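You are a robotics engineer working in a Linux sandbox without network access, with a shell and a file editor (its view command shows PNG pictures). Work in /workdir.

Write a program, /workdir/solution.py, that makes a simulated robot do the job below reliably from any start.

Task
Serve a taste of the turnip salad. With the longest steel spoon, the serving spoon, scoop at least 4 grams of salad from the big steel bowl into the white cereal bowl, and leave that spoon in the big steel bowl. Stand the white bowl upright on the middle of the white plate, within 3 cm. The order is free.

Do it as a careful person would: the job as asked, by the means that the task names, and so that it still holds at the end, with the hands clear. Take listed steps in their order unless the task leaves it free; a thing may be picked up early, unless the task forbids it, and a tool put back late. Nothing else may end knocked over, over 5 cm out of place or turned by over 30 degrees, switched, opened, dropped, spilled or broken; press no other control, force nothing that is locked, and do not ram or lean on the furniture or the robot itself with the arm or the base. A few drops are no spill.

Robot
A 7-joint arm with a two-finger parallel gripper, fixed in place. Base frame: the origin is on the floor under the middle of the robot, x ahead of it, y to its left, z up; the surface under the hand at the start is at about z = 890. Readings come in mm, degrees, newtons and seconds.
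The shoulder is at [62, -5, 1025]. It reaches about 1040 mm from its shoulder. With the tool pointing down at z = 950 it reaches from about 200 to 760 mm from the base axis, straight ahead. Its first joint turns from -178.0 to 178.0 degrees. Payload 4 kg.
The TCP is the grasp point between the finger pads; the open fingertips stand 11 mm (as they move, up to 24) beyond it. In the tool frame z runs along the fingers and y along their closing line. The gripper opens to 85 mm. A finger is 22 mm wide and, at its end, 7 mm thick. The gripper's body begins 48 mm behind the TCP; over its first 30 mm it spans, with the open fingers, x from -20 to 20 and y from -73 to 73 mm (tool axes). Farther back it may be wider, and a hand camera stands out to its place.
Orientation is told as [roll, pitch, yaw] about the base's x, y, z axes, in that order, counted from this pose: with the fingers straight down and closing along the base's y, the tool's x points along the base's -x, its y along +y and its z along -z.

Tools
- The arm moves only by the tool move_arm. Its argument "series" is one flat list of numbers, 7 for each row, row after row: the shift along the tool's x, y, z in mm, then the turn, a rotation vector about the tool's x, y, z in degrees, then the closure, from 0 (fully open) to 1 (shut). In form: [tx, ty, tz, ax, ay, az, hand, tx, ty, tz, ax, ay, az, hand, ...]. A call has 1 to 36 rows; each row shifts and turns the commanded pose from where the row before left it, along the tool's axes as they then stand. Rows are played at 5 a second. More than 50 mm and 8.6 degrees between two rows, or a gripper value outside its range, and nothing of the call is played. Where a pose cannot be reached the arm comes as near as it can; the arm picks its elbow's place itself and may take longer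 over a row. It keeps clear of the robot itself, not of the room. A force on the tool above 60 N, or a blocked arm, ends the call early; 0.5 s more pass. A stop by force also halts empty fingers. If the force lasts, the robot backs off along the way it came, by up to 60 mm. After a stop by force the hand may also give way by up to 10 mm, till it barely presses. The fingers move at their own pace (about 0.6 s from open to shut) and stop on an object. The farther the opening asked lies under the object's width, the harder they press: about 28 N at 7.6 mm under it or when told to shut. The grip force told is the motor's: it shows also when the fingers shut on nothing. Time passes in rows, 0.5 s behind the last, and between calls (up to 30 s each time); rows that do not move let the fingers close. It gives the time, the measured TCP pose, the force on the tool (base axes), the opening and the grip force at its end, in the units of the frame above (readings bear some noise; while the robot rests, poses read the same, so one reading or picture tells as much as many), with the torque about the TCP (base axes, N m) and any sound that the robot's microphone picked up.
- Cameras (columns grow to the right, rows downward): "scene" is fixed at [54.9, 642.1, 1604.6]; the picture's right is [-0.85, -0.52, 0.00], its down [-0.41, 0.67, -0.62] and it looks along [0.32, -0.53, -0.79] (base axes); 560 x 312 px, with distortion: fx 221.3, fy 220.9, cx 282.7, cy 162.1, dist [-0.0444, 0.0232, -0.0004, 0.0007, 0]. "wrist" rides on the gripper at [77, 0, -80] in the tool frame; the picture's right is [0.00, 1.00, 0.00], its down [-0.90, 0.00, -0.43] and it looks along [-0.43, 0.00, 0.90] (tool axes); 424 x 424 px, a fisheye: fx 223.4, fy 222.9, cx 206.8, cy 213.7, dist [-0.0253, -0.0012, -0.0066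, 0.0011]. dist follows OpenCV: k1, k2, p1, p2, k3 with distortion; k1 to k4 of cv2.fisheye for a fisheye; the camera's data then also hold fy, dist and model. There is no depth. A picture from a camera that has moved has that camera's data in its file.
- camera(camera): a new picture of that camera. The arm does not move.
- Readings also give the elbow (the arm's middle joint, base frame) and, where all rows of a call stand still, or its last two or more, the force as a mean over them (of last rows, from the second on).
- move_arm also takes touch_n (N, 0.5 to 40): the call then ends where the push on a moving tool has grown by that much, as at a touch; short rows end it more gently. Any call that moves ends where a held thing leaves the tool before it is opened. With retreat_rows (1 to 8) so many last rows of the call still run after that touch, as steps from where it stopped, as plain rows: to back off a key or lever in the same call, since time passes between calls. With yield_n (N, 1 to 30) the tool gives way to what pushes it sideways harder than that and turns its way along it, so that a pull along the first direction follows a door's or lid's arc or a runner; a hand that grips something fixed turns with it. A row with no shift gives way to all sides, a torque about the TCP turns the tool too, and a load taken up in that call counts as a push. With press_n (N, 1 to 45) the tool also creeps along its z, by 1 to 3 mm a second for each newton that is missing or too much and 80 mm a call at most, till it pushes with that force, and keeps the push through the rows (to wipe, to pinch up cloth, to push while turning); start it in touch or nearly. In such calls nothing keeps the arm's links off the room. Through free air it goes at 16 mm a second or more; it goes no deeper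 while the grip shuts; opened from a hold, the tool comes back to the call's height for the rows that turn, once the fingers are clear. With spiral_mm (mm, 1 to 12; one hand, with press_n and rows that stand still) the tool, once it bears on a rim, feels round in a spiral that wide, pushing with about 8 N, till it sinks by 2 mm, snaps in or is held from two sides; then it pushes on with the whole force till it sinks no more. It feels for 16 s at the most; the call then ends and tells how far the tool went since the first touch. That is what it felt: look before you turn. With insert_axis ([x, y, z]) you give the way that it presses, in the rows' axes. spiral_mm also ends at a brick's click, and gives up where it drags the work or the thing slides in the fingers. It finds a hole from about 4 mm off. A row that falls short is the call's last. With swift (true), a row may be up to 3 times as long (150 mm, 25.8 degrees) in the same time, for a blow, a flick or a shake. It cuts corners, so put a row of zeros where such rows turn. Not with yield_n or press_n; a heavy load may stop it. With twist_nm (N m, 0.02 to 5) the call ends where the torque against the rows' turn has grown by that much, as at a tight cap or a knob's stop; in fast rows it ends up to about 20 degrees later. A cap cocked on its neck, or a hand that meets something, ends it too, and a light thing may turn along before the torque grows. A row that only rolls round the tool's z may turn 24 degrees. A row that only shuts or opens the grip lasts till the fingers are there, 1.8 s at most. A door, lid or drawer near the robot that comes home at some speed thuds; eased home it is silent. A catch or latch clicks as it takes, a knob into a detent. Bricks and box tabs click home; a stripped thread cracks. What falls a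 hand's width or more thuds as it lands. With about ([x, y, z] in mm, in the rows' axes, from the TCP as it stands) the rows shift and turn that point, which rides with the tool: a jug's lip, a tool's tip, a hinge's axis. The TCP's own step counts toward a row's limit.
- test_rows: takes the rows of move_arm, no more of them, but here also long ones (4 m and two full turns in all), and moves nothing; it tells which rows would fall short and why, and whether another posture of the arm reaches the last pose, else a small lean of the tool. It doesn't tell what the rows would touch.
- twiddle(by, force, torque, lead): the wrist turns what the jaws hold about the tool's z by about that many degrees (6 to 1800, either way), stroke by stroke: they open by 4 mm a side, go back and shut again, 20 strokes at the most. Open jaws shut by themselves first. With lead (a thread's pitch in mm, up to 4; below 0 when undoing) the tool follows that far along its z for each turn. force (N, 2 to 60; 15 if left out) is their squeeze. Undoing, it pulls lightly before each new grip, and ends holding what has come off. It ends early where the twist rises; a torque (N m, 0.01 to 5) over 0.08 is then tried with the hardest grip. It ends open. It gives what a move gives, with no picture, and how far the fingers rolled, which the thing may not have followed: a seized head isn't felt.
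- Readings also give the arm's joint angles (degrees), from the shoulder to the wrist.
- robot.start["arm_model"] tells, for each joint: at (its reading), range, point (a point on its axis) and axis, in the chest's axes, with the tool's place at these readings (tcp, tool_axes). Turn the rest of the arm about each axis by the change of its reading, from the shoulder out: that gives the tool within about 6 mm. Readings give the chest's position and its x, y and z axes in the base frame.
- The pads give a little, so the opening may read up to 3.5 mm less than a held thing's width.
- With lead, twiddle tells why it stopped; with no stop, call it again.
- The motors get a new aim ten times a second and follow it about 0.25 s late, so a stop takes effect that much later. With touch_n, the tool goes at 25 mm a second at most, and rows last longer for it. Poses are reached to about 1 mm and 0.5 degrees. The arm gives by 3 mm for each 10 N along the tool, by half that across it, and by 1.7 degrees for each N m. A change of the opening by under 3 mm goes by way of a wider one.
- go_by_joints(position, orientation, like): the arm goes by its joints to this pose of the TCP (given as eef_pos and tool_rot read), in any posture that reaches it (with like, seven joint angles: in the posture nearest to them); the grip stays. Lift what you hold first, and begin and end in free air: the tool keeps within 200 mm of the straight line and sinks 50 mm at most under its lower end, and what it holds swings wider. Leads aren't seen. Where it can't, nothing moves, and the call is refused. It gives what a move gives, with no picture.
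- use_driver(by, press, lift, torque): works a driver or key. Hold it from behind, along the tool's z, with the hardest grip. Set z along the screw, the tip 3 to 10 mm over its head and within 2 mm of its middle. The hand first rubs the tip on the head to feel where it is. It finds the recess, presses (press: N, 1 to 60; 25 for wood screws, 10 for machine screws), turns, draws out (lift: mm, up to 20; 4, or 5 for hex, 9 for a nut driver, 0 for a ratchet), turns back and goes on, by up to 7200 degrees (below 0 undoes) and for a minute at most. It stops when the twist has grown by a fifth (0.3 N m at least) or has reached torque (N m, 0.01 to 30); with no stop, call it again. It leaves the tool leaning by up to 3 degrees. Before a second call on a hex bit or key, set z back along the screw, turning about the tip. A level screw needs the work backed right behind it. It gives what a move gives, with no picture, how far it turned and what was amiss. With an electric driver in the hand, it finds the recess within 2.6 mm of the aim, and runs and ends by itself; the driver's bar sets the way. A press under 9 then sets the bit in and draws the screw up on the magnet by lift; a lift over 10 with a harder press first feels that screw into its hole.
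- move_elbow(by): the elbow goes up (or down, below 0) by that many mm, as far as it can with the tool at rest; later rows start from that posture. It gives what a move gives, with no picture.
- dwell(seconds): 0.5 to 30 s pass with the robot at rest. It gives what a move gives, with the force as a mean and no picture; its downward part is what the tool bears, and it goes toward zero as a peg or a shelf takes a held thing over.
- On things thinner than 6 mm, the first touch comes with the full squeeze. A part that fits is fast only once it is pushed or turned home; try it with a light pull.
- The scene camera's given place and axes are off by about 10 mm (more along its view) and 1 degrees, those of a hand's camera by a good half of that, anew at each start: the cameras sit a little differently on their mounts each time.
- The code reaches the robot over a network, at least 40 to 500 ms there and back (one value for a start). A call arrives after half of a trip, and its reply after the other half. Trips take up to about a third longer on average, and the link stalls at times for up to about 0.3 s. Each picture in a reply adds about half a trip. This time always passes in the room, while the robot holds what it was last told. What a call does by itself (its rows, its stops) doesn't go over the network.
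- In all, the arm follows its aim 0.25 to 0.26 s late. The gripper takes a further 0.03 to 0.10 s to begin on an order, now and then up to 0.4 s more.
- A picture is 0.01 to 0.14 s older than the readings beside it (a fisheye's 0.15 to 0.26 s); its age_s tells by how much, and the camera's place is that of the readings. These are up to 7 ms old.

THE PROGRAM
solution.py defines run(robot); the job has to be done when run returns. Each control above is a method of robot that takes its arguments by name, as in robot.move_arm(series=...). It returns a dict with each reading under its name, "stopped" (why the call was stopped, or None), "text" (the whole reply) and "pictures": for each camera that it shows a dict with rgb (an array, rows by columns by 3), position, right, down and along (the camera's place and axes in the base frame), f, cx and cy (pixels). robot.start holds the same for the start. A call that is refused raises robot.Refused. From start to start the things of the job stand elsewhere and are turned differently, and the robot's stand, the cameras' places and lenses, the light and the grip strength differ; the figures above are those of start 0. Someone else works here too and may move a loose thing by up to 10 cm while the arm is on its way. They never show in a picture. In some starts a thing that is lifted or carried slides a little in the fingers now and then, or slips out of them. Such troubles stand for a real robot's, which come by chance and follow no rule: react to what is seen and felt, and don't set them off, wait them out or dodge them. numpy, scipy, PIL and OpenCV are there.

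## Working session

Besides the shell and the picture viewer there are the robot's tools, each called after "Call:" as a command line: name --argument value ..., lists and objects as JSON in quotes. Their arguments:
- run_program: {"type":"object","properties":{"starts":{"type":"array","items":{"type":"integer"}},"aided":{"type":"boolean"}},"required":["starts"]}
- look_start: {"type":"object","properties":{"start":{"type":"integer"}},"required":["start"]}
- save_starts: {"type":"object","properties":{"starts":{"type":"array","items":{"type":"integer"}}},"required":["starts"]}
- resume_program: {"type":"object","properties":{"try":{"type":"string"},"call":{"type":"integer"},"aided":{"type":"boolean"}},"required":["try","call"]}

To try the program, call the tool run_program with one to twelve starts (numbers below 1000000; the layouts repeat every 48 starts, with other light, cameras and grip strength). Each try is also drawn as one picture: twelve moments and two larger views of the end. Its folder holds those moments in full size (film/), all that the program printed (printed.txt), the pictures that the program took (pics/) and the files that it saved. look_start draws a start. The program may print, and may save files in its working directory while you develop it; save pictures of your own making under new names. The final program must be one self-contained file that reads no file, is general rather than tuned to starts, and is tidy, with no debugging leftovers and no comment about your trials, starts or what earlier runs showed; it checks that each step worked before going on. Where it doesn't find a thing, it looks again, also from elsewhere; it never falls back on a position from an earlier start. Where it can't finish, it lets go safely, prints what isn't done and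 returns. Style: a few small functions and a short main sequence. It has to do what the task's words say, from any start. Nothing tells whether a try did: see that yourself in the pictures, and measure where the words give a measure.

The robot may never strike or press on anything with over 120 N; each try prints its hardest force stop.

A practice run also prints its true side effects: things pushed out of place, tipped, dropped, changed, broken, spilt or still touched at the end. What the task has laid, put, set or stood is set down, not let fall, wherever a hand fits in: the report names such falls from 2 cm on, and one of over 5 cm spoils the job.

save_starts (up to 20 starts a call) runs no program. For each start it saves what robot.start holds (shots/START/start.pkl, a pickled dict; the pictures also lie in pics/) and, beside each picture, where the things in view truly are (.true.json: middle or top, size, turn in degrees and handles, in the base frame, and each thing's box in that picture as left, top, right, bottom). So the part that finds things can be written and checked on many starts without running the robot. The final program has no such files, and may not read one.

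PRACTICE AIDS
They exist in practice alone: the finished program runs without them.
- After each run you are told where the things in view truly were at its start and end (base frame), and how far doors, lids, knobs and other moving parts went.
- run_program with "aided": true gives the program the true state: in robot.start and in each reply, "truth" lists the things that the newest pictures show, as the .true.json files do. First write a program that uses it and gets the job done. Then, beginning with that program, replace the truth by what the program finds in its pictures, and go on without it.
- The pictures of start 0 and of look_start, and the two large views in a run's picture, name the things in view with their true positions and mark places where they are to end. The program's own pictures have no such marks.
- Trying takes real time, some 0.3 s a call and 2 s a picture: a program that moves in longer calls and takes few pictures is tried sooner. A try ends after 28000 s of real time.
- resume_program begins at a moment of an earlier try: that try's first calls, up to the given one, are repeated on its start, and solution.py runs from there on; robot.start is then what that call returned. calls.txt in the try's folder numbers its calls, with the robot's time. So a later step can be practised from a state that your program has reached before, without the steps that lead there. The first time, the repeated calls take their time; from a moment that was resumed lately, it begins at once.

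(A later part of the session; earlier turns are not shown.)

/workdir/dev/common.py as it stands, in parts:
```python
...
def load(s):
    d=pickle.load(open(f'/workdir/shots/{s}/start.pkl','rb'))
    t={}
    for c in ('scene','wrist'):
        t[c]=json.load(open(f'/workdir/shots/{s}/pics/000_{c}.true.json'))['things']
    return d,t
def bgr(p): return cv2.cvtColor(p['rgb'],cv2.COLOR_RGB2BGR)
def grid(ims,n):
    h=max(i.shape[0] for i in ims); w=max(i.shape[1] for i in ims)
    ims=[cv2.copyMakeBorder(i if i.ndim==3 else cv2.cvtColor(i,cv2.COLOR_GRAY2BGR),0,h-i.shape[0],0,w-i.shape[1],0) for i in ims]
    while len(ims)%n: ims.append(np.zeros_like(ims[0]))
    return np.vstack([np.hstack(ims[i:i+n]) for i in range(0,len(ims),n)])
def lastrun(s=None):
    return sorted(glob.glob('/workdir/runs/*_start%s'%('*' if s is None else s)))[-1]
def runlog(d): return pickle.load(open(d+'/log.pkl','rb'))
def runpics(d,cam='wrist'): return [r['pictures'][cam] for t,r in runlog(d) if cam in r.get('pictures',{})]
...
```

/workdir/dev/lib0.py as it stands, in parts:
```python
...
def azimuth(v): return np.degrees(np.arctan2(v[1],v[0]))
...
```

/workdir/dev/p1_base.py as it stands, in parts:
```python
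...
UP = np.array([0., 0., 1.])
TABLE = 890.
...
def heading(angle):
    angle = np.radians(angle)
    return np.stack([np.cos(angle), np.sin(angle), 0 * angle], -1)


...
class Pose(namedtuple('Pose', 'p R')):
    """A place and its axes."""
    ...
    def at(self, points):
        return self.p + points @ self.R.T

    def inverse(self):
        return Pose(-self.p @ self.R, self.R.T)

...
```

Call:
run_program --starts '[48,49,50,51,52,53,54,55,56,57,58,59]' --aided true

```text
start 48: the program ran to its end; ended at 33 s after 13 calls; force stops 0; side effects: none; picture: runs/010_start48/film.png
truly, at the start (base frame, mm): serving spoon middle [720.0, 430.0, 901.0], turned 98.0 degrees; steel salad bowl middle [403.0, -6.0, 953.0], turned 177.0 degrees; cereal bowl middle [358.0, 236.0, 924.0], turned 58.0 degrees; side plate middle [315.0, 513.0, 900.0], turned 105.0 degrees; measuring tablespoon middle [582.0, 213.0, 900.0], turned 38.0 degrees; small glass prep bowl middle [503.0, 420.0, 913.0], turned 90.0 degrees; small glass prep bowl middle [599.0, 311.0, 913.0], turned 170.0 degrees; small glass prep bowl middle [514.0, 523.0, 913.0], turned 130.0 degrees; measuring teaspoon middle [709.0, 198.0, 897.0], turned 15.0 degrees; black spatula middle [678.0, 108.0, 896.0], turned 6.0 degrees
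truly, at the end (base frame, mm): serving spoon middle [720.0, 430.0, 901.0], turned 98.0 degrees; steel salad bowl middle [403.0, -6.0, 953.0], turned 177.0 degrees; cereal bowl middle [358.0, 236.0, 924.0], turned 58.0 degrees; side plate middle [315.0, 513.0, 900.0], turned 105.0 degrees; small glass prep bowl middle [599.0, 311.0, 913.0], turned 170.0 degrees; small glass prep bowl middle [503.0, 420.0, 913.0], turned 90.0 degrees; small glass prep bowl middle [514.0, 523.0, 913.0], turned 130.0 degrees; measuring teaspoon middle [709.0, 198.0, 897.0], turned 15.0 degrees; measuring tablespoon middle [582.0, 213.0, 900.0], turned 38.0 degrees; sponge middle [860.0, 340.0, 906.0]; black spatula middle [678.0, 108.0, 896.0], turned 6.0 degrees
[(True, 97), (True, 87), (True, 75), (True, 45), (True, 18)]

start 49: the program ran to its end; ended at 37 s after 13 calls; force stops 0; side effects: none; picture: runs/010_start49/film.png
truly, at the start (base frame, mm): serving spoon middle [653.0, 568.0, 901.0], turned -102.0 degrees; steel salad bowl middle [318.0, 10.0, 953.0], turned -154.0 degrees; cereal bowl middle [272.0, 330.0, 924.0], turned -161.0 degrees; side plate middle [263.0, 618.0, 900.0], turned 18.0 degrees; small glass prep bowl middle [453.0, 470.0, 913.0], turned 90.0 degrees; measuring tablespoon middle [532.0, 263.0, 900.0], turned 38.0 degrees; small glass prep bowl middle [549.0, 361.0, 913.0], turned 170.0 degrees
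truly, at the end (base frame, mm): serving spoon middle [653.0, 568.0, 901.0], turned -102.0 degrees; steel salad bowl middle [318.0, 10.0, 953.0], turned -154.0 degrees; cereal bowl middle [272.0, 330.0, 924.0], turned -161.0 degrees; side plate middle [263.0, 618.0, 900.0], turned 18.0 degrees; small glass prep bowl middle [453.0, 470.0, 913.0], turned 90.0 degrees; small glass prep bowl middle [464.0, 573.0, 913.0], turned 130.0 degrees; small glass prep bowl middle [549.0, 361.0, 913.0], turned 170.0 degrees; sponge middle [810.0, 390.0, 906.0]; measuring tablespoon middle [532.0, 263.0, 900.0], turned 38.0 degrees; measuring teaspoon middle [659.0, 248.0, 897.0], turned 15.0 degrees; black spatula middle [628.0, 157.0, 896.0], turned 6.0 degrees
[(True, 101), (True, 88), (True, 85), (True, 47), (True, 24)]

start 50: the program ran to its end; ended at 31 s after 13 calls; force stops 0; side effects: none; picture: runs/010_start50/film.png
truly, at the start (base frame, mm): serving spoon middle [700.0, 486.0, 901.0], turned 167.0 degrees; steel salad bowl middle [368.0, 28.0, 953.0], turned 90.0 degrees; cereal bowl middle [243.0, 269.0, 924.0], turned 28.0 degrees; side plate middle [257.0, 559.0, 900.0], turned -168.0 degrees; small glass prep bowl middle [453.0, 420.0, 913.0], turned 90.0 degrees
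truly, at the end (base frame, mm): serving spoon middle [700.0, 486.0, 901.0], turned 167.0 degrees; steel salad bowl middle [368.0, 28.0, 953.0], turned 90.0 degrees; cereal bowl middle [243.0, 269.0, 924.0], turned 28.0 degrees; side plate middle [257.0, 559.0, 900.0], turned -168.0 degrees; small glass prep bowl middle [549.0, 311.0, 913.0], turned 170.0 degrees; small glass prep bowl middle [453.0, 420.0, 913.0], turned 90.0 degrees; small glass prep bowl middle [464.0, 523.0, 913.0], turned 130.0 degrees; sponge middle [810.0, 340.0, 906.0]; measuring teaspoon middle [659.0, 198.0, 897.0], turned 15.0 degrees; measuring tablespoon middle [532.0, 213.0, 900.0], turned 38.0 degrees; black spatula middle [628.0, 107.0, 896.0], turned 6.0 degrees
[(True, 98), (True, 87), (True, 77), (True, 47), (True, 22)]

start 51: the program ran to its end; ended at 32 s after 13 calls; force stops 0; side effects: none; picture: runs/010_start51/film.png
truly, at the start (base frame, mm): serving spoon middle [657.0, 544.0, 901.0], turned -117.0 degrees; steel salad bowl middle [368.0, 28.0, 953.0], turned 90.0 degrees; cereal bowl middle [283.0, 287.0, 924.0], turned -39.0 degrees; side plate middle [265.0, 584.0, 900.0], turned -108.0 degrees; measuring tablespoon middle [532.0, 213.0, 900.0], turned 38.0 degrees; black spatula middle [628.0, 108.0, 896.0], turned 6.0 degrees; small glass prep bowl middle [549.0, 311.0, 913.0], turned 170.0 degrees; measuring teaspoon middle [659.0, 198.0, 897.0], turned 15.0 degrees
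truly, at the end (base frame, mm): serving spoon middle [657.0, 544.0, 901.0], turned -117.0 degrees; steel salad bowl middle [368.0, 28.0, 953.0], turned 90.0 degrees; cereal bowl middle [283.0, 287.0, 924.0], turned -39.0 degrees; side plate middle [265.0, 584.0, 900.0], turned -108.0 degrees; small glass prep bowl middle [464.0, 523.0, 913.0], turned 130.0 degrees; small glass prep bowl middle [453.0, 420.0, 913.0], turned 90.0 degrees; small glass prep bowl middle [549.0, 311.0, 913.0], turned 170.0 degrees; sponge middle [810.0, 340.0, 906.0]; measuring teaspoon middle [659.0, 198.0, 897.0], turned 15.0 degrees; measuring tablespoon middle [532.0, 213.0, 900.0], turned 38.0 degrees; black spatula middle [628.0, 108.0, 896.0], turned 6.0 degrees
[(True, 98), (True, 87), (True, 80), (True, 44), (True, 20)]

start 52: the program ran to its end; ended at 36 s after 13 calls; force stops 0; side effects: none; picture: runs/010_start52/film.png
truly, at the start (base frame, mm): serving spoon middle [750.0, 521.0, 901.0], turned -149.0 degrees; steel salad bowl middle [336.0, 6.0, 953.0], turned -92.0 degrees; cereal bowl middle [316.0, 256.0, 924.0], turned -171.0 degrees; side plate middle [265.0, 592.0, 900.0], turned 95.0 degrees; measuring tablespoon middle [532.0, 213.0, 900.0], turned 38.0 degrees; small glass prep bowl middle [549.0, 311.0, 913.0], turned 170.0 degrees; small glass prep bowl middle [453.0, 420.0, 913.0], turned 90.0 degrees; measuring teaspoon middle [659.0, 198.0, 897.0], turned 15.0 degrees; black spatula middle [628.0, 108.0, 896.0], turned 6.0 degrees
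truly, at the end (base frame, mm): serving spoon middle [750.0, 521.0, 901.0], turned -149.0 degrees; steel salad bowl middle [336.0, 6.0, 953.0], turned -92.0 degrees; cereal bowl middle [316.0, 256.0, 924.0], turned -171.0 degrees; side plate middle [265.0, 592.0, 900.0], turned 95.0 degrees; sponge middle [810.0, 340.0, 906.0]; small glass prep bowl middle [549.0, 311.0, 913.0], turned 170.0 degrees; small glass prep bowl middle [464.0, 523.0, 913.0], turned 130.0 degrees; small glass prep bowl middle [453.0, 420.0, 913.0], turned 90.0 degrees; measuring teaspoon middle [659.0, 198.0, 897.0], turned 15.0 degrees; measuring tablespoon middle [532.0, 213.0, 900.0], turned 38.0 degrees; black spatula middle [628.0, 108.0, 896.0], turned 6.0 degrees
[(True, 99), (True, 87), (True, 80), (True, 46), (True, 27)]

start 53: the program ran to its end; ended at 34 s after 13 calls; force stops 0; side effects: none; picture: runs/010_start53/film.png
truly, at the start (base frame, mm): serving spoon middle [636.0, 503.0, 901.0], turned -122.0 degrees; steel salad bowl middle [368.0, 28.0, 953.0], turned 90.0 degrees; cereal bowl middle [340.0, 255.0, 924.0], turned 5.0 degrees; side plate middle [263.0, 495.0, 900.0], turned 72.0 degrees; small glass prep bowl middle [453.0, 420.0, 913.0], turned 90.0 degrees; measuring tablespoon middle [532.0, 213.0, 900.0], turned 38.0 degrees; small glass prep bowl middle [549.0, 311.0, 913.0], turned 170.0 degrees
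truly, at the end (base frame, mm): serving spoon middle [636.0, 503.0, 901.0], turned -122.0 degrees; steel salad bowl middle [368.0, 28.0, 953.0], turned 90.0 degrees; cereal bowl middle [340.0, 255.0, 924.0], turned 5.0 degrees; side plate middle [263.0, 495.0, 900.0], turned 72.0 degrees; small glass prep bowl middle [453.0, 420.0, 913.0], turned 90.0 degrees; small glass prep bowl middle [464.0, 523.0, 913.0], turned 130.0 degrees; small glass prep bowl middle [549.0, 311.0, 913.0], turned 170.0 degrees; measuring tablespoon middle [532.0, 213.0, 900.0], turned 38.0 degrees; sponge middle [810.0, 340.0, 906.0]; measuring teaspoon middle [659.0, 198.0, 897.0], turned 15.0 degrees; black spatula middle [628.0, 107.0, 896.0], turned 6.0 degrees
[(True, 98), (True, 88), (True, 73), (True, 46), (True, 17)]

start 54: the program ran to its end; ended at 36 s after 14 calls; force stops 0; side effects: none; picture: runs/010_start54/film.png
truly, at the start (base frame, mm): serving spoon middle [669.0, 565.0, 901.0], turned -75.0 degrees; steel salad bowl middle [302.0, -6.0, 953.0], turned -140.0 degrees; cereal bowl middle [246.0, 330.0, 924.0], turned 177.0 degrees; side plate middle [260.0, 636.0, 900.0], turned 75.0 degrees; measuring tablespoon middle [532.0, 263.0, 900.0], turned 38.0 degrees; small glass prep bowl middle [549.0, 361.0, 913.0], turned 170.0 degrees
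truly, at the end (base frame, mm): serving spoon middle [669.0, 565.0, 901.0], turned -75.0 degrees; steel salad bowl middle [302.0, -6.0, 953.0], turned -140.0 degrees; cereal bowl middle [246.0, 330.0, 924.0], turned 177.0 degrees; side plate middle [260.0, 636.0, 900.0], turned 75.0 degrees; small glass prep bowl middle [549.0, 361.0, 913.0], turned 170.0 degrees; small glass prep bowl middle [453.0, 470.0, 913.0], turned 90.0 degrees; small glass prep bowl middle [464.0, 573.0, 913.0], turned 130.0 degrees; sponge middle [810.0, 390.0, 906.0]; measuring teaspoon middle [659.0, 248.0, 897.0], turned 15.0 degrees; measuring tablespoon middle [532.0, 263.0, 900.0], turned 38.0 degrees; black spatula middle [628.0, 158.0, 896.0], turned 6.0 degrees
[(True, 101), (True, 88), (True, 87), (True, 45), (True, 23)]

start 55: the program crashed; ended at 0 s after 1 calls; force stops 0; side effects: none; picture: runs/010_start55/film.png
truly, at the start (base frame, mm): serving spoon middle [698.0, 524.0, 901.0], turned -78.0 degrees; steel salad bowl middle [368.0, 28.0, 953.0], turned 90.0 degrees; cereal bowl middle [275.0, 281.0, 924.0], turned 45.0 degrees; side plate middle [279.0, 623.0, 900.0], turned -92.0 degrees
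truly, at the end (base frame, mm): serving spoon middle [698.0, 524.0, 901.0], turned -78.0 degrees; steel salad bowl middle [368.0, 28.0, 953.0], turned 90.0 degrees; cereal bowl middle [275.0, 281.0, 924.0], turned 45.0 degrees; side plate middle [279.0, 623.0, 900.0], turned -92.0 degrees
Traceback (most recent call last):
  File "solution.py", line 178, in run
    a.jump(Pose(around(az, 380, 330), tool(az, 12))); a.go(rest=1); pic('first')
    ~~~~~~^^^^^^^^^^^^^^^^^^^^^^^^^^^^^^^^^^^^^^^^^^
  File "solution.py", line 140, in jump
    self.reading = self.robot.go_by_joints(position=goal.p.tolist(), orientation=angles.tolist(),
                   ~~~~~~~~~~~~~~~~~~~~~~~^^^^^^^^^^^^^^^^^^^^^^^^^^^^^^^^^^^^^^^^^^^^^^^^^^^^^^^
  File "solution.py", line 161, in call
    r = getattr(s.r, name)(**kw); s.log.append((tag + s.tag, r)); s.seen(r); return r
Refused: it found no way there; nothing moved

start 56: the program ran to its end; ended at 30 s after 13 calls; force stops 0; side effects: none; picture: runs/010_start56/film.png
truly, at the start (base frame, mm): serving spoon middle [661.0, 548.0, 901.0], turned -60.0 degrees; steel salad bowl middle [368.0, 28.0, 953.0], turned 90.0 degrees; cereal bowl middle [320.0, 270.0, 924.0], turned 90.0 degrees; side plate middle [251.0, 496.0, 900.0], turned -91.0 degrees; measuring tablespoon middle [532.0, 213.0, 900.0], turned 38.0 degrees; black spatula middle [628.0, 108.0, 896.0], turned 6.0 degrees
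truly, at the end (base frame, mm): serving spoon middle [661.0, 548.0, 901.0], turned -60.0 degrees; steel salad bowl middle [368.0, 28.0, 953.0], turned 90.0 degrees; cereal bowl middle [320.0, 270.0, 924.0], turned 90.0 degrees; side plate middle [251.0, 496.0, 900.0], turned -91.0 degrees; small glass prep bowl middle [464.0, 523.0, 913.0], turned 130.0 degrees; small glass prep bowl middle [453.0, 420.0, 913.0], turned 90.0 degrees; small glass prep bowl middle [549.0, 311.0, 913.0], turned 170.0 degrees; sponge middle [810.0, 340.0, 906.0]; measuring teaspoon middle [659.0, 198.0, 897.0], turned 15.0 degrees; measuring tablespoon middle [532.0, 213.0, 900.0], turned 38.0 degrees; black spatula middle [628.0, 108.0, 896.0], turned 6.0 degrees
[(True, 98), (True, 87), (True, 73), (True, 45), (True, 21)]

start 57: the program ran to its end; ended at 30 s after 13 calls; force stops 0; side effects: none; picture: runs/010_start57/film.png
truly, at the start (base frame, mm): serving spoon middle [685.0, 458.0, 901.0], turned 100.0 degrees; steel salad bowl middle [368.0, 28.0, 953.0], turned 90.0 degrees; cereal bowl middle [264.0, 274.0, 924.0], turned 26.0 degrees; side plate middle [290.0, 540.0, 900.0], turned 90.0 degrees; measuring tablespoon middle [532.0, 213.0, 900.0], turned 38.0 degrees; black spatula middle [628.0, 108.0, 896.0], turned 6.0 degrees
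truly, at the end (base frame, mm): serving spoon middle [685.0, 458.0, 901.0], turned 100.0 degrees; steel salad bowl middle [368.0, 28.0, 953.0], turned 90.0 degrees; cereal bowl middle [264.0, 274.0, 924.0], turned 26.0 degrees; side plate middle [290.0, 540.0, 900.0], turned 90.0 degrees; small glass prep bowl middle [549.0, 311.0, 913.0], turned 170.0 degrees; small glass prep bowl middle [453.0, 420.0, 913.0], turned 90.0 degrees; small glass prep bowl middle [464.0, 523.0, 913.0], turned 130.0 degrees; sponge middle [810.0, 340.0, 906.0]; measuring teaspoon middle [659.0, 198.0, 897.0], turned 15.0 degrees; measuring tablespoon middle [532.0, 213.0, 900.0], turned 38.0 degrees; black spatula middle [628.0, 108.0, 896.0], turned 6.0 degrees
[(True, 97), (True, 87), (True, 77), (True, 45), (True, 17)]

start 58: the program ran to its end; ended at 36 s after 13 calls; force stops 0; side effects: none; picture: runs/010_start58/film.png
truly, at the start (base frame, mm): serving spoon middle [746.0, 479.0, 901.0], turned 177.0 degrees; steel salad bowl middle [368.0, 28.0, 953.0], turned 90.0 degrees; cereal bowl middle [310.0, 270.0, 924.0], turned -179.0 degrees; side plate middle [277.0, 474.0, 900.0], turned 4.0 degrees; measuring tablespoon middle [532.0, 213.0, 900.0], turned 38.0 degrees; small glass prep bowl middle [549.0, 311.0, 913.0], turned 170.0 degrees; black spatula middle [628.0, 107.0, 896.0], turned 6.0 degrees; measuring teaspoon middle [659.0, 198.0, 897.0], turned 15.0 degrees; small glass prep bowl middle [453.0, 420.0, 913.0], turned 90.0 degrees
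truly, at the end (base frame, mm): serving spoon middle [746.0, 479.0, 901.0], turned 177.0 degrees; steel salad bowl middle [368.0, 28.0, 953.0], turned 90.0 degrees; cereal bowl middle [310.0, 270.0, 924.0], turned -179.0 degrees; side plate middle [277.0, 474.0, 900.0], turned 4.0 degrees; sponge middle [810.0, 340.0, 906.0]; small glass prep bowl middle [549.0, 311.0, 913.0], turned 170.0 degrees; small glass prep bowl middle [453.0, 420.0, 913.0], turned 90.0 degrees; small glass prep bowl middle [464.0, 523.0, 913.0], turned 130.0 degrees; measuring teaspoon middle [659.0, 198.0, 897.0], turned 15.0 degrees; measuring tablespoon middle [532.0, 213.0, 900.0], turned 38.0 degrees; black spatula middle [628.0, 107.0, 896.0], turned 6.0 degrees
[(True, 98), (True, 88), (True, 72), (True, 46), (True, 26)]

start 59: the program ran to its end; ended at 31 s after 13 calls; force stops 0; side effects: none; picture: runs/010_start59/film.png
truly, at the start (base frame, mm): serving spoon middle [723.0, 519.0, 901.0], turned -79.0 degrees; steel salad bowl middle [418.0, 28.0, 953.0], turned 90.0 degrees; cereal bowl middle [320.0, 270.0, 924.0], turned 53.0 degrees; side plate middle [309.0, 553.0, 900.0], turned 3.0 degrees; measuring tablespoon middle [582.0, 213.0, 900.0], turned 38.0 degrees; black spatula middle [678.0, 108.0, 896.0], turned 6.0 degrees
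truly, at the end (base frame, mm): serving spoon middle [723.0, 519.0, 901.0], turned -79.0 degrees; steel salad bowl middle [418.0, 28.0, 953.0], turned 90.0 degrees; cereal bowl middle [320.0, 270.0, 924.0], turned 53.0 degrees; side plate middle [309.0, 553.0, 900.0], turned 3.0 degrees; small glass prep bowl middle [514.0, 523.0, 913.0], turned 130.0 degrees; small glass prep bowl middle [503.0, 420.0, 913.0], turned 90.0 degrees; small glass prep bowl middle [599.0, 311.0, 913.0], turned 170.0 degrees; sponge middle [860.0, 340.0, 906.0]; measuring teaspoon middle [709.0, 198.0, 897.0], turned 15.0 degrees; measuring tablespoon middle [582.0, 213.0, 900.0], turned 38.0 degrees; black spatula middle [678.0, 108.0, 896.0], turned 6.0 degrees
[(True, 98), (True, 87), (True, 79), (True, 45), (True, 24)]
```

```bash
cd /workdir/dev; python - <<'E'
from common import *
from lib0 import *
for s in (7,10,21,32,38,43,44,40,41,19,14):
    d,t=load(s); p=np.array(d['eef_pos']); print(s,round(azimuth(p-SH)),d['joint angles'],d['elbow'])
print([ (j['range']) for j in d['arm_model']['joints']] if 'joints' in d['arm_model'] else d['arm_model'])
for s in (48,49,52,58):
    L=runlog(lastrun(s)); print(s,L[0][1]['joint angles'],L[1][1]['joint angles'],L[1][1]['time_s'])
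E
```

```text
7 -10 [13.1, 1.8, 26.1, 71.4, -0.8, 107.1, -167.3] [76.9, -0.8, 1446.9]
10 -2 [104.9, -23.0, 72.9, 77.4, 23.1, 108.2, 154.3] [110.6, -152.0, 1416.1]
21 1 [115.5, -31.3, 65.6, 77.3, 31.0, 113.4, 139.9] [161.5, -188.3, 1388.3]
32 -8 [7.0, 1.0, 17.0, 76.0, -0.3, 103.0, -170.0] [71.1, -4.3, 1446.1]
38 -18 [23.7, 2.7, 46.7, 68.4, -2.1, 109.7, -157.7] [87.4, 1.7, 1443.9]
43 -17 [0.9, 1.2, 19.5, 76.0, -0.4, 102.9, -161.5] [70.2, -5.8, 1444.1]
44 0 [106.4, -22.1, 73.6, 77.4, 22.3, 107.7, 153.1] [112.6, -142.6, 1416.3]
40 -52 [-29.3, 4.5, 26.5, 69.0, -2.1, 106.9, -124.9] [87.4, -23.3, 1444.6]
41 5 [119.1, -31.0, 65.9, 77.1, 30.8, 113.3, 136.6] [169.6, -179.6, 1389.5]
19 88 [89.0, 8.7, 1.4, 67.3, -0.2, 103.9, 92.4] [68.8, 65.5, 1441.4]
14 10 [-57.4, 12.8, -84.9, 74.0, 13.2, 104.4, 156.0] [98.6, -78.2, 1435.1]
{'at': [-57.43, 12.82, -84.9, 73.98, 13.2, 104.36, 156.0], 'range': [[-175.0, 175.0], [-126.0, 126.0], [-175.0, 175.0], [2.0, 145.0], [-175.0, 175.0], [-117.0, 117.0], [-175.0, 175.0]], 'point': [[60.0, 0.0, -128.4], [55.5, -2.9, 0.0], [75.2, -45.7, 205.1], [97.5, -79.5, 411.7], [279.0, 8.1, 465.2], [372.7, 49.9, 491.7], [372.9, 50.2, 324.3]], 'axis': [[0.0, 0.0, 1.0], [0.8427, 0.5383, 0.0], [-0.1194, 0.187, -0.9751], [-0.4479, 0.8663, 0.221], [-0.8846, -0.3936, -0.2501], [-0.4065, 0.9137, 0.0], [-0.0019, -0.0009, 1.0]], 'slides': [False, False, False, False, False, False, False], 'tcp': [373.2, 50.3, 182.2], 'tool_axes': [[-1.0, 0.0002, -0.0019], [0.0002, 1.0, 0.0009], [0.0019, 0.0009, -1.0]]}
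48 [29.0, 15.2, -10.5, 59.4, 2.8, 105.6, 141.6] [35.8, 1.4, -0.1, 74.4, 0.0, 92.4, 1.3] 7.9
49 [60.0, 4.8, 1.6, 71.9, -0.1, 103.3, 121.6] [60.9, 1.2, 2.4, 74.6, -0.2, 92.5, 1.1] 7.0
52 [22.3, 11.0, -12.1, 59.3, 2.4, 109.9, 146.7] [28.0, 1.4, -3.0, 74.4, 0.0, 92.2, 0.9] 8.2
58 [121.0, -17.4, 78.4, 77.1, 17.7, 105.6, 141.8] [40.9, 1.1, 24.7, 74.7, -0.8, 92.4, 2.1] 8.0
```

```bash
cd /workdir/dev; python - <<'E'
from common import *
from lib0 import *
for s in range(48,60):
    L=runlog(lastrun(s)); d=L[0][1]; p=np.array(d['eef_pos']); print(s,round(azimuth(p-SH)),p,d['joint angles'],[r['joint angles'] for t,r in L[1:] if 'joint angles' in r][-1:])
ims=[]
for s in (48,49,54,56):
    ims+=[bgr(p) for p in runpics(lastrun(s))[1:]]
cv2.imwrite('out/a.png',cv2.resize(grid(ims,6),None,fx=.72,fy=.72,interpolation=cv2.INTER_AREA))
E
```

```text
48 37 [ 390.9  242.1 1206.8] [29.0, 15.2, -10.5, 59.4, 2.8, 105.6, 141.6] [[37.4, 28.4, 7.4, 89.0, -14.2, 18.2, 12.9]]
49 60 [ 236.7  292.1 1207. ] [60.0, 4.8, 1.6, 71.9, -0.1, 103.3, 121.6] [[55.8, 33.1, 20.4, 82.1, -30.6, 23.8, 24.5]]
50 60 [ 235.2  293.6 1240.7] [59.5, 6.3, 0.6, 63.8, -0.1, 109.9, 121.1] [[50.0, 30.9, 21.1, 86.1, -32.3, 21.8, 26.9]]
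51 15 [ 368.4   76.  1205.9] [114.8, -14.6, 80.2, 77.3, 14.9, 104.8, 148.9] [[43.0, 30.6, 1.6, 84.5, -4.2, 19.9, 4.3]]
52 32 [ 378.5  192.9 1235.9] [22.3, 11.0, -12.1, 59.3, 2.4, 109.9, 146.7] [[43.2, 38.1, 12.2, 71.4, -18.3, 27.0, 14.0]]
53 48 [ 285.6  244.8 1262.7] [47.2, 6.3, 0.1, 59.4, 0.0, 114.3, 132.9] [[48.6, 25.5, 11.4, 93.7, -19.7, 17.1, 17.9]]
54 35 [ 328.   184.5 1238.4] [34.6, 3.9, 0.4, 66.9, 0.0, 109.2, 145.8] [[49.4, 34.0, 11.7, 79.6, -18.5, 22.7, 15.1]]
55 89 [  70.5  369.6 1206. ] [88.2, 8.8, 0.0, 67.5, 0.0, 103.7, 91.9] []
56 2 [ 376.4    6.3 1205.8] [116.8, -31.7, 65.2, 77.3, 31.4, 113.7, 138.5] [[45.2, 31.5, 5.2, 83.3, -9.2, 20.6, 8.1]]
57 5 [ 375.8   24.  1236.6] [114.9, -21.2, 76.0, 70.3, 22.4, 113.2, 149.4] [[35.7, 26.8, 0.1, 91.5, -3.1, 16.6, 3.5]]
58 18 [ 364.2   94.9 1205.7] [121.0, -17.4, 78.4, 77.1, 17.7, 105.6, 141.8] [[47.0, 35.1, 21.4, 78.5, -31.7, 25.5, 25.1]]
59 12 [ 372.    58.4 1206.2] [-55.7, 11.4, -82.1, 74.2, 11.6, 103.8, 156.6] [[34.3, 35.7, -6.0, 75.9, 7.6, 23.7, -4.9]]
```

View /workdir/dev/out/a.png

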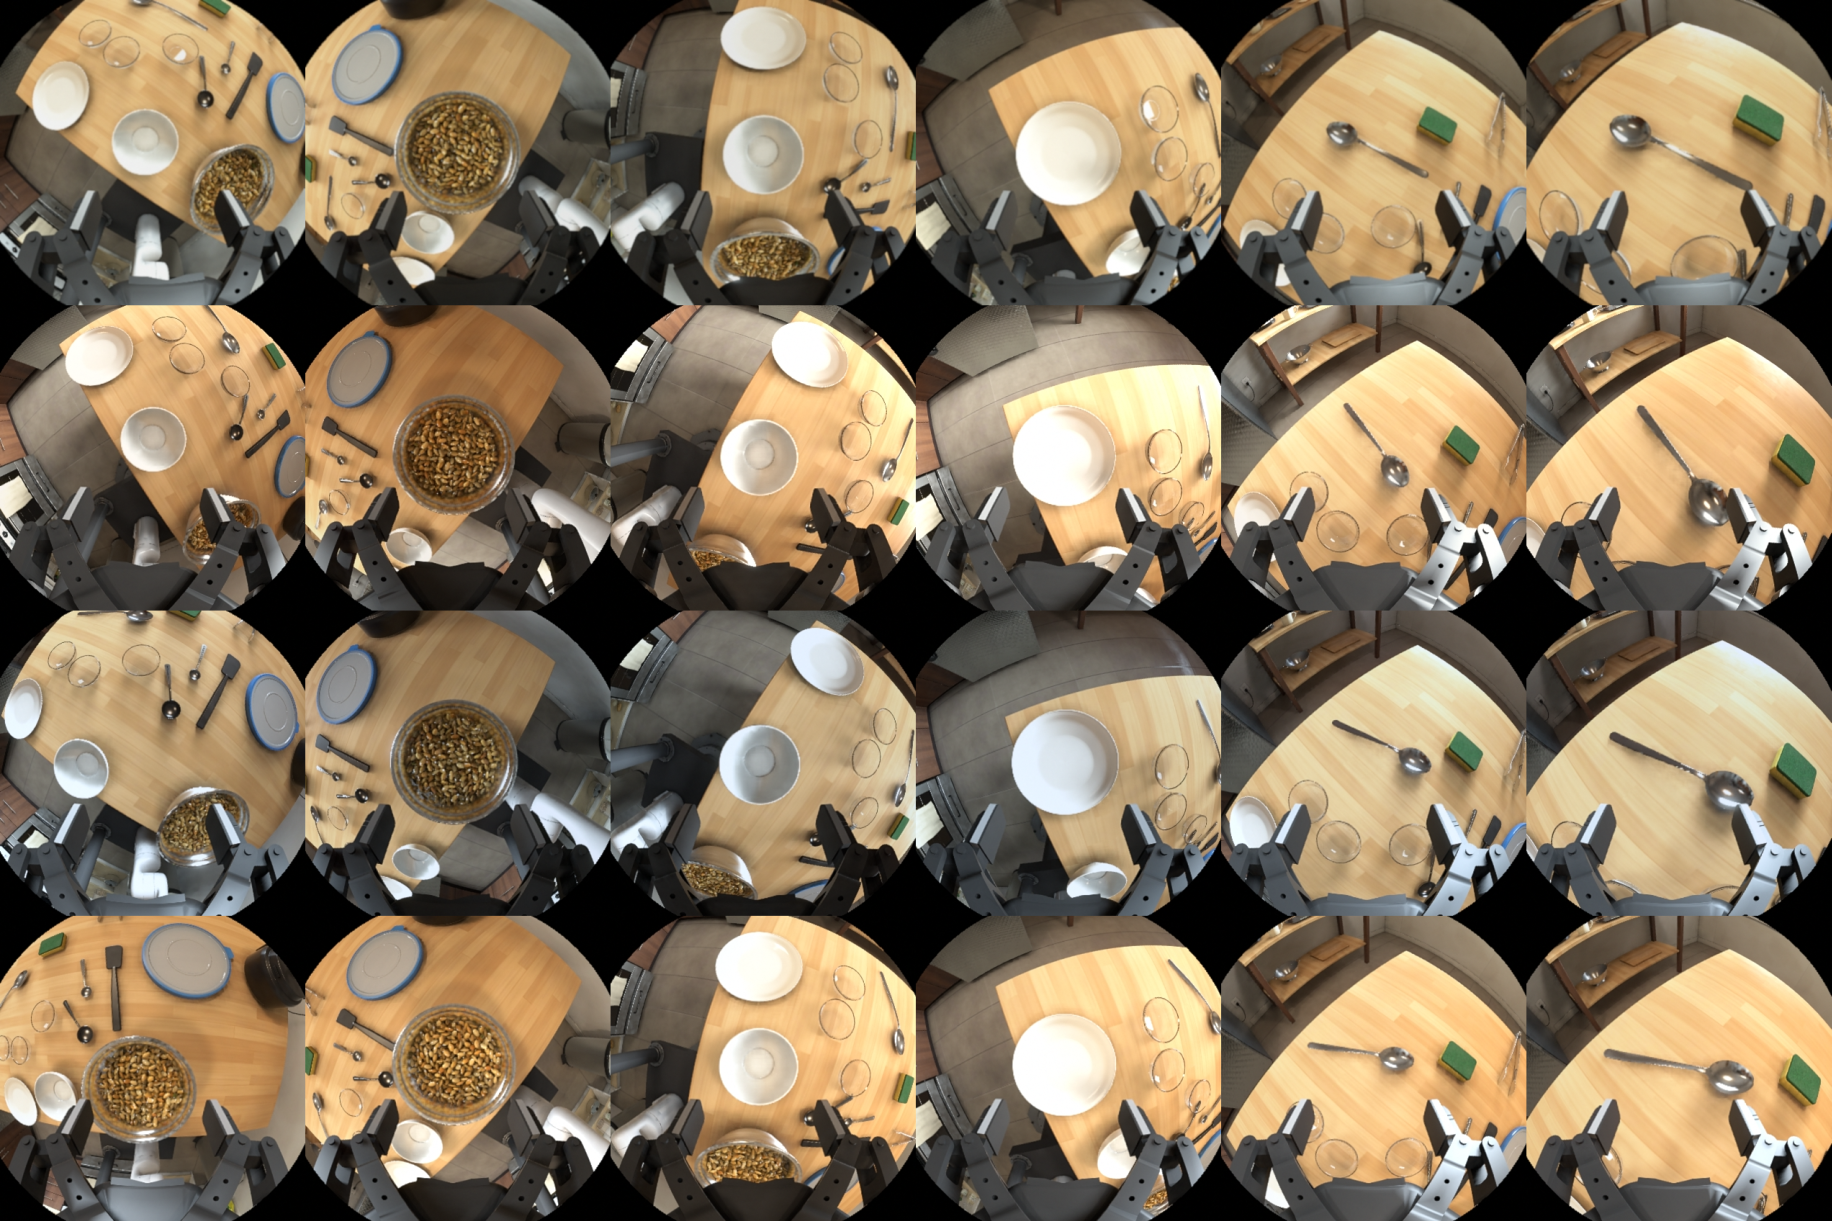

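```bash
cd /workdir/dev; python - <<'E'
from common import *
from p1_base import *
# where the hand lies in the picture: steadiness over the survey pictures
ims=[]
for s in (48,49,50,51,52,53):
    P=runpics(lastrun(s)); a=np.array([p['rgb'].astype(float) for p in P])
    grey=(a[...,2]+8)/(a[...,0]+8)
    m=(grey.min(0)>.7).astype(np.uint8)*255
    im=cv2.cvtColor(m,cv2.COLOR_GRAY2BGR)//2+bgr(P[5])//2
    for y in range(0,424,50): cv2.line(im,(0,y),(424,y),(255,0,0)); cv2.line(im,(y,0),(y,424),(255,0,0))
    ims.append(im)
cv2.imwrite('out/a.png',grid(ims,3))
E
```

```text
(no output)
```

View /workdir/dev/out/a.png

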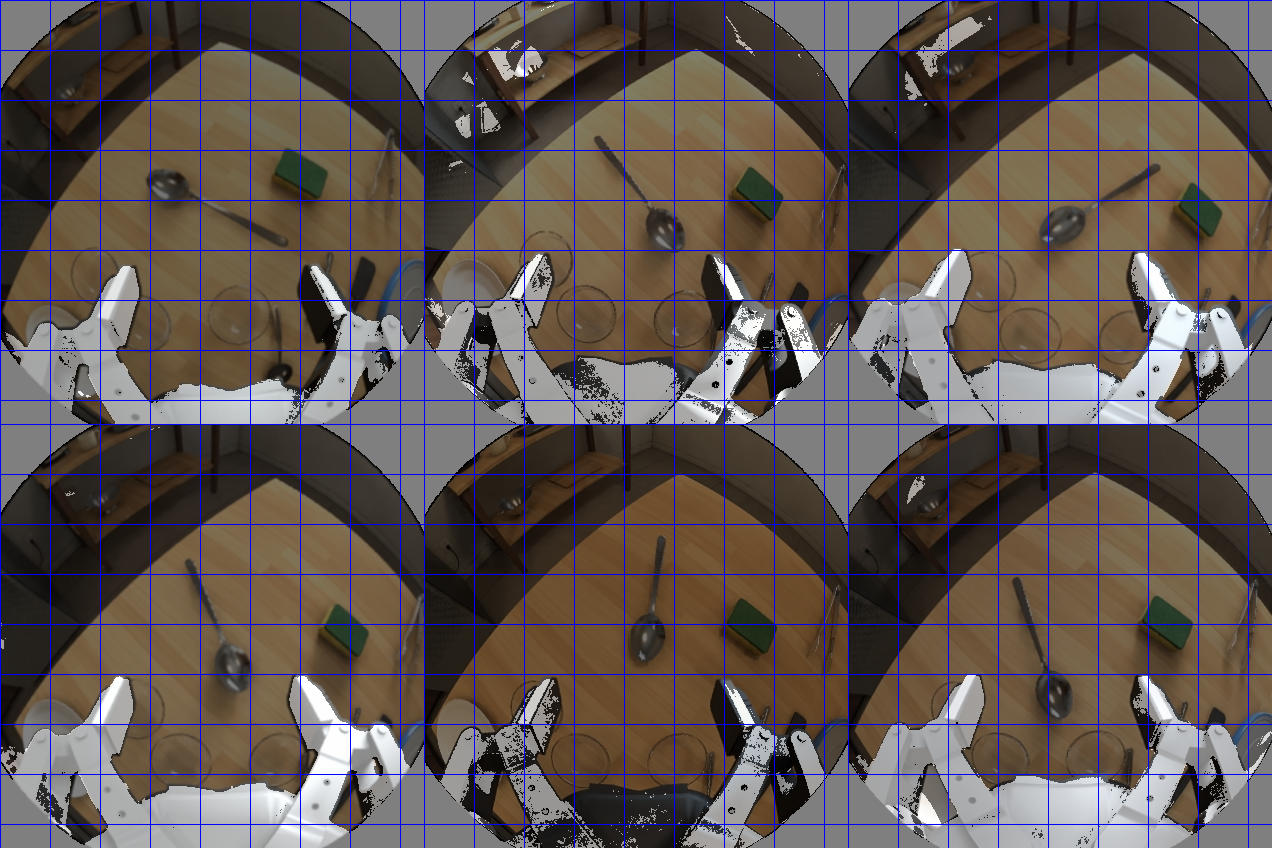

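```bash
cd /workdir/dev; cat > p2_see.py <<'E'


# ---------------------------------------------------------------- pictures

class View:
    """A wrist camera picture that is read at points of the room."""

    def __init__(self, picture, mount, hand_open):
        self.picture, self.hand_open = picture, hand_open
        axes = np.column_stack([picture[name] for name in ('right', 'down', 'along')])
        self.told = Pose(np.array(picture['position'], float), axes)
        self.pose = self.told @ mount
        self.rgb = cv2.GaussianBlur(picture['rgb'].astype(np.float32), (0, 0), 0.7)

    def colours(self, points):
        """The colours at these points; NaN outside the picture and behind the hand."""
        lens = self.picture
        x, y, z = np.moveaxis(self.pose.inverse().at(points), -1, 0)
        off_axis = np.hypot(x, y) + 1e-9
        angle = np.arctan2(off_axis, z)
        scale = angle * np.polyval([*lens['dist'][::-1], 1], angle ** 2) / off_axis
        u, v = lens['f'] * x * scale, lens['fy'] * y * scale
        clear = (v < 18) | (self.hand_open & (np.abs(u) < 55) & (v < 125))
        where = [np.where(clear & (angle < 1.04), v + lens['cy'], -1), u + lens['cx']]
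        return np.stack([ndimage.map_coordinates(self.rgb[..., c], where, order=1, cval=np.nan) for c in range(3)], -1)


def level_grid(centre, height, reach, cell):
    """Points of a level square round centre, this high over the table; rows run along y, columns along x."""
    x, y = np.meshgrid(*[np.arange(-reach, reach + cell / 2, cell)] * 2)
    return np.stack([centre[0] + x, centre[1] + y, np.full_like(x, TABLE + height)], -1)


def shade(colours):
    """Colours on a scale on which equal steps are equal contrasts."""
    return np.log(colours + 25)


# ---------------------------------------------------------------- bowls and plate

Vessel = namedtuple('Vessel', 'name radius height')
SALAD_BOWL = Vessel('steel bowl', 121., 126.)
WHITE_BOWL = Vessel('white bowl', 74.5, 68.)
PLATE = Vessel('plate', 99.5, 20.)


def ring_scores(view, vessel, centre, reach):
    """For each place, how much of a rim round it has an edge that runs along it (0 to 1)."""
    cell = 3.
    grid = level_grid(centre, vessel.height, reach + vessel.radius, cell)
    down, across = np.gradient(shade(view.colours(grid)), axis=(0, 1))
    edges = np.nan_to_num(((across + 1j * down) ** 2).sum(-1))
    edges /= np.abs(edges) + 0.06 ** 2
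    span = np.arange(-int(vessel.radius / cell) - 3, int(vessel.radius / cell) + 4) * cell
    spokes = span + 1j * span[:, None]
    ring = np.exp(-((np.abs(spokes) - vessel.radius) / 3.5) ** 2 + 2j * np.angle(spokes))
    ring /= np.abs(ring).sum()
    return grid, cv2.filter2D(edges.real, -1, ring.real) + cv2.filter2D(edges.imag, -1, ring.imag)
E
cat > ev.py <<'E'
from common import *
import importlib,sys
src=''.join(open('/workdir/dev/'+f).read() for f in sorted(os.listdir('/workdir/dev')) if f[0]=='p' and f[1].isdigit() and f.endswith('.py'))
exec(src)
NAMES={SALAD_BOWL:'steel salad bowl',WHITE_BOWL:'cereal bowl',PLATE:'side plate'}
EYE=Pose(np.zeros(3),np.eye(3))
def shots(d):
    known={}; out=[]; last=None
    L=runlog(d)
    for t,r in L:
        for th in r.get('truth',[]) or []: known.setdefault(th['name'],th)
    for t,r in L:
        for th in r.get('truth',[]) or []: known[th['name']]=th
        if 'eef_pos' in r: last=r
        if 'wrist' in r.get('pictures',{}): out.append((t,r['pictures']['wrist'],dict(known),last))
    return out
def runs(n): return sorted(glob.glob('/workdir/runs/%03d_*'%n),key=lambda d:int(d.split('start')[1]))
E
python - <<'E'
from ev import *
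import time
for d in runs(10):
    line=d[-3:]
    for t,p,K,last in shots(d):
        v=View(p,EYE,True); line+=' |'
        for ves in NAMES:
            if NAMES[ves] not in K: continue
            g,s=ring_scores(v,ves,v.pose.p,450)
            dist=np.linalg.norm(g[...,:2]-K[NAMES[ves]]['centre'][:2],axis=-1)
            line+=' %2.0f/%2.0f'%(100*s[dist<25].max(initial=0),100*s[dist>=25].max())
    print(line)
E
```

```text
t48 | 46/33 82/40 75/34 | 24/32 80/39 80/40 | 55/36 31/46  0/41 | 14/22 80/44 80/35 |  0/19  0/35 55/32 |  0/22  0/33  0/26 |  0/31  0/31  0/26
t49 | 34/28 79/45 59/35 |  5/25 82/46 71/33 | 51/34 13/44  0/41 |  1/23 78/45 65/32 |  0/19  1/41 59/31 |  0/22  0/36  0/29 |  0/33  0/29  0/30
t50 | 29/28 74/33 70/30 |  0/21 81/36 76/32 | 57/36 33/34  0/40 | 13/25 83/38 68/30 |  0/20  0/36 66/30 |  0/23  0/33  0/28 |  0/27  0/35  0/27
t51 | 62/35 78/38 39/39 | 54/32 29/50 32/46 | 58/35 27/39  0/41 | 10/20 83/44 80/35 |  0/21  0/38 70/24 |  0/23  0/34  0/28 |  0/33  0/26  0/25
t52 | 72/44 84/38 76/36 | 42/34 70/40 88/63 | 62/33 32/40  0/41 | 12/22 81/38 66/36 |  0/20  0/34 71/29 |  0/21  0/34  0/27 |  0/30  0/28  0/26
t53 | 38/27 77/42 82/35 | 20/28 79/48 82/40 | 43/37 40/37  0/45 | 16/25 77/47 82/37 |  0/19  1/38 64/30 |  0/23  0/34  0/26 |  0/34  0/31  0/34
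t54 | 72/35 83/46 58/34 | 16/39 47/44 76/49 | 60/37 11/45  0/42 |  0/28 81/46 63/34 |  0/19  0/37 47/30 |  0/24  0/31  0/26 |  0/33  0/29  0/30
t55 |  0/26 37/33 23/27
t56 | 64/43 81/34 40/39 | 46/33 25/45 14/46 | 55/35 32/37  0/39 | 13/22 83/41 80/33 |  0/19  8/35 67/32 |  0/22  0/33  0/25 |  0/34  0/31  0/24
t57 | 72/41 76/37 45/40 | 48/33  2/49 25/48 | 65/40 30/37  0/39 | 11/25 78/36 80/35 |  0/20  8/36 61/36 |  0/22  0/35  0/25 |  0/29  0/32  0/23
t58 | 53/37 71/34 72/32 | 51/38 34/53 46/49 | 41/36 30/43  0/41 | 13/29 74/38 74/41 |  0/20 13/32 62/38 |  0/22  0/33  0/26 |  0/26  0/30  0/27
t59 | 59/32 80/38 41/42 | 57/36 40/45 42/44 | 58/36 31/34  0/42 | 10/26 80/43 66/37 |  0/20  2/38 55/31 |  0/25  0/33  0/26 |  0/32  0/31  0/29
```

```bash
cd /workdir/dev; python - <<'E'
from ev import *
rows=[]
def add(tag,p,K):
    v=View(p,EYE,True); out=[]
    for ves in (WHITE_BOWL,PLATE):
        if NAMES[ves] not in K: continue
        c=np.array(K[NAMES[ves]]['centre'])*[1,1,0]+UP*(TABLE+ves.height)
        a=heading(np.arange(0,360,10.))
        i=v.colours(np.concatenate([c+a*r for r in (20,40,ves.radius-12)])); o=v.colours(c+a*(ves.radius+25))
        if np.isnan(i).mean()>.2 or np.isnan(o).mean()>.3: continue
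        q=lambda x:x[:,2]/x[:,0]
        rows.append((tag,ves.name[:5],np.nanpercentile(q(i),20),np.nanpercentile(q(o),25),np.nanpercentile(i[:,2],20),np.nanmedian(o[:,2]),np.nanmedian(o[:,0])))
for s in range(48):
    d,t=load(s); K={th['name']:th for c in t for th in t[c]}; add(s,d['pictures']['wrist'],K)
for d in runs(10):
    for t,p,K,last in shots(d)[1:5]: add(d[-2:],p,K)
A=np.array([r[2:] for r in rows]); print(len(A)); print(np.round(np.percentile(A,[0,5,25,50,75,95,100],axis=0),2))
print(np.round(np.percentile(A[:,0]-A[:,1],[0,5,25,50,100]),2), np.round(np.percentile(A[:,2]/A[:,3],[0,5,25,50,100]),2))
for r in sorted(rows,key=lambda r:r[2])[:5]+sorted(rows,key=lambda r:-r[3])[:5]: print(r[:2],np.round(r[2:],2))
E
```

```text
106
[[  0.69   0.39 115.3   53.56  94.39]
 [  0.74   0.44 137.17  86.85 179.09]
 [  0.81   0.51 155.65 106.22 205.34]
 [  0.85   0.53 187.37 119.53 221.46]
 [  0.92   0.55 219.78 130.33 239.67]
 [  1.     0.64 243.47 156.8  254.28]
 [  1.06   0.75 254.33 178.51 254.7 ]]
[0.2  0.25 0.3  0.33 0.44] [1.02 1.16 1.37 1.53 3.  ]
('52', 'white') [  0.69   0.4  131.84  86.71 208.63]
(18, 'white') [  0.7    0.5  115.3   93.61 190.99]
('52', 'white') [  0.71   0.4  134.58  80.75 194.04]
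('52', 'plate') [  0.72   0.39 160.52  53.56  94.39]
('52', 'plate') [  0.72   0.4  151.16  74.5  177.95]
(28, 'plate') [  1.03   0.75 251.43 175.97 242.14]
(29, 'plate') [  1.     0.72 246.19 178.51 243.5 ]
(30, 'plate') [  1.     0.67 254.33 170.88 254.21]
(9, 'white') [  0.91   0.65 152.29 145.62 226.03]
('54', 'white') [  0.97   0.64 127.62 125.43 197.45]
```

```bash
cd /workdir/dev; python - <<'E'
s=open('p2_see.py').read()
s=s.replace("""(0, 0), 0.7)
""","""(0, 0), 0.7)
        warm = self.rgb[(self.rgb[..., 0] > 80) & (self.rgb[..., 2] < 0.8 * self.rgb[..., 0])]
        self.wood = np.median(warm, axis=0) if len(warm) else np.array([210., 165., 115.])
""",1)
s=s.replace("""

def level_grid""","""
    def greyness(self, colours):
        \"\"\"0 for the wood of the table, in light or shade, and 1 for what is white, grey or black.\"\"\"
        return np.clip(((colours[..., 2] + 8) / (colours[..., 0] + 8) - self.wood[2] / self.wood[0]) / 0.25, 0, 1)


def level_grid""",1)
s=s[:s.index('def ring_scores')]+'''def vessel_scores(view, vessel, centre, reach):
    """Places round centre, and for each how much it looks like the vessel's middle (0 to 1), by rim and filling."""
    cell = 3.
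    grid = level_grid(centre, vessel.height, reach + vessel.radius, cell)
    colours = view.colours(grid)
    down, across = np.gradient(shade(colours), axis=(0, 1))
    edges = np.nan_to_num(((across + 1j * down) ** 2).sum(-1))
    edges /= np.abs(edges) + 0.05 ** 2
    span = np.arange(-vessel.radius // cell - 3, vessel.radius // cell + 5) * cell
    spokes = span + 1j * span[:, None]
    ring = np.exp(-((np.abs(spokes) - vessel.radius) / 3.5) ** 2 + 2j * np.angle(spokes))
    ring /= np.abs(ring).sum()
    rim = cv2.filter2D(edges.real, -1, ring.real) + cv2.filter2D(edges.imag, -1, ring.imag)
    if vessel is SALAD_BOWL:
        filling = (ndimage.uniform_filter(np.abs(edges), 5) > 0.6) & (view.greyness(colours) < 0.6)
    else:
        filling = (view.greyness(colours) > 0.5) & (colours[..., 2] > 0.85 * view.wood[2])
    disc = np.abs(spokes) < 0.85 * vessel.radius
    return grid, rim * np.minimum(1, 1.6 * cv2.filter2D(filling.astype(float), -1, disc / disc.sum()))
'''
open('p2_see.py','w').write(s)
E
cat > t1.py <<'E'
from ev import *
for d in runs(10):
    line=d[-3:]
    for t,p,K,last in shots(d):
        v=View(p,EYE,True); line+=' |'
        for ves in NAMES:
            if NAMES[ves] not in K: continue
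            g,s=vessel_scores(v,ves,v.pose.p,450)
            dist=np.linalg.norm(g[...,:2]-K[NAMES[ves]]['centre'][:2],axis=-1)
            line+=' %2.0f/%2.0f'%(100*s[dist<30].max(initial=0),100*s[dist>=100].max())
    print(line)
E
python t1.py
```

```text
t48 | 49/ 6 85/43 79/33 |  4/ 6 83/41 83/42 | 57/ 6 31/35  0/43 |  1/ 3 83/47 83/37 |  0/ 3  0/37 57/ 6 |  0/ 9  0/28  0/27 |  0/ 8  0/28  0/27
t49 | 25/13 82/48 63/38 |  0/ 9 84/49 75/34 | 54/ 6  3/36  0/43 |  0/ 4 81/49 68/33 |  0/ 2  0/43 62/33 |  0/13  0/28  0/26 |  0/14  0/21  0/19
t50 | 15/15 78/35 74/28 |  0/ 7 84/38 80/33 | 60/ 7 34/35  0/42 |  0/ 3 85/41 71/32 |  0/ 2  0/38 68/ 6 |  0/10  0/21  0/13 |  0/ 9  0/24  0/22
t51 | 65/ 5 81/36 41/44 | 56/ 8 13/37 34/43 | 60/ 6 26/36  0/43 |  0/ 5 85/47 83/37 |  0/ 3  0/40 73/ 7 |  0/ 9  0/ 5  0/ 4 |  0/10  0/ 4  0/ 5
t52 | 76/ 7 86/40 78/39 | 13/ 7 72/41 90/42 | 64/ 7 24/36  0/42 |  1/ 5 84/40 68/39 |  0/ 2  0/36 72/21 |  0/11  0/19  0/ 9 |  0/13  0/19  0/17
t53 | 40/11 80/44 85/39 |  0/11 81/51 85/43 | 44/ 7 30/38  0/47 |  3/ 5 79/49 84/41 |  0/ 4  0/40 66/ 9 |  0/12  0/ 9  0/ 8 |  0/11  0/27  0/25
t54 | 75/ 6 85/49 61/36 |  4/ 6 48/47 79/45 | 62/ 7  2/34  0/45 |  0/ 4 82/49 66/35 |  0/ 2  0/39 49/ 8 |  0/11  0/28  0/26 |  0/14  0/28  0/26
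t55 |  0/ 6 27/27  5/21
t56 | 67/10 84/36 37/42 | 48/ 7  5/34  1/41 | 58/ 8 27/35  0/41 |  2/ 4 85/44 83/36 |  0/ 3  0/38 69/21 |  0/12  0/14  0/14 |  0/15  0/13  0/12
t57 | 75/ 9 80/38 46/42 | 49/ 7  0/34 18/40 | 67/ 6 30/34  0/40 |  0/ 4 81/37 83/36 |  0/ 3  0/31 63/13 |  0/11  0/18  0/10 |  0/ 9  0/18  0/14
t58 | 56/ 9 74/35 76/35 | 52/ 9 25/37 48/44 | 44/ 7 31/36  0/42 |  2/ 4 77/41 77/35 |  0/ 2  2/34 65/40 |  0/14  0/22  0/18 |  0/14  0/22  0/21
t59 | 61/ 7 83/41 42/47 | 58/ 8 32/36 43/44 | 60/11 31/35  0/45 |  1/ 4 83/45 69/39 |  0/ 3  0/41 57/ 6 |  0/12  0/28  0/14 |  0/13  0/28  0/26
```

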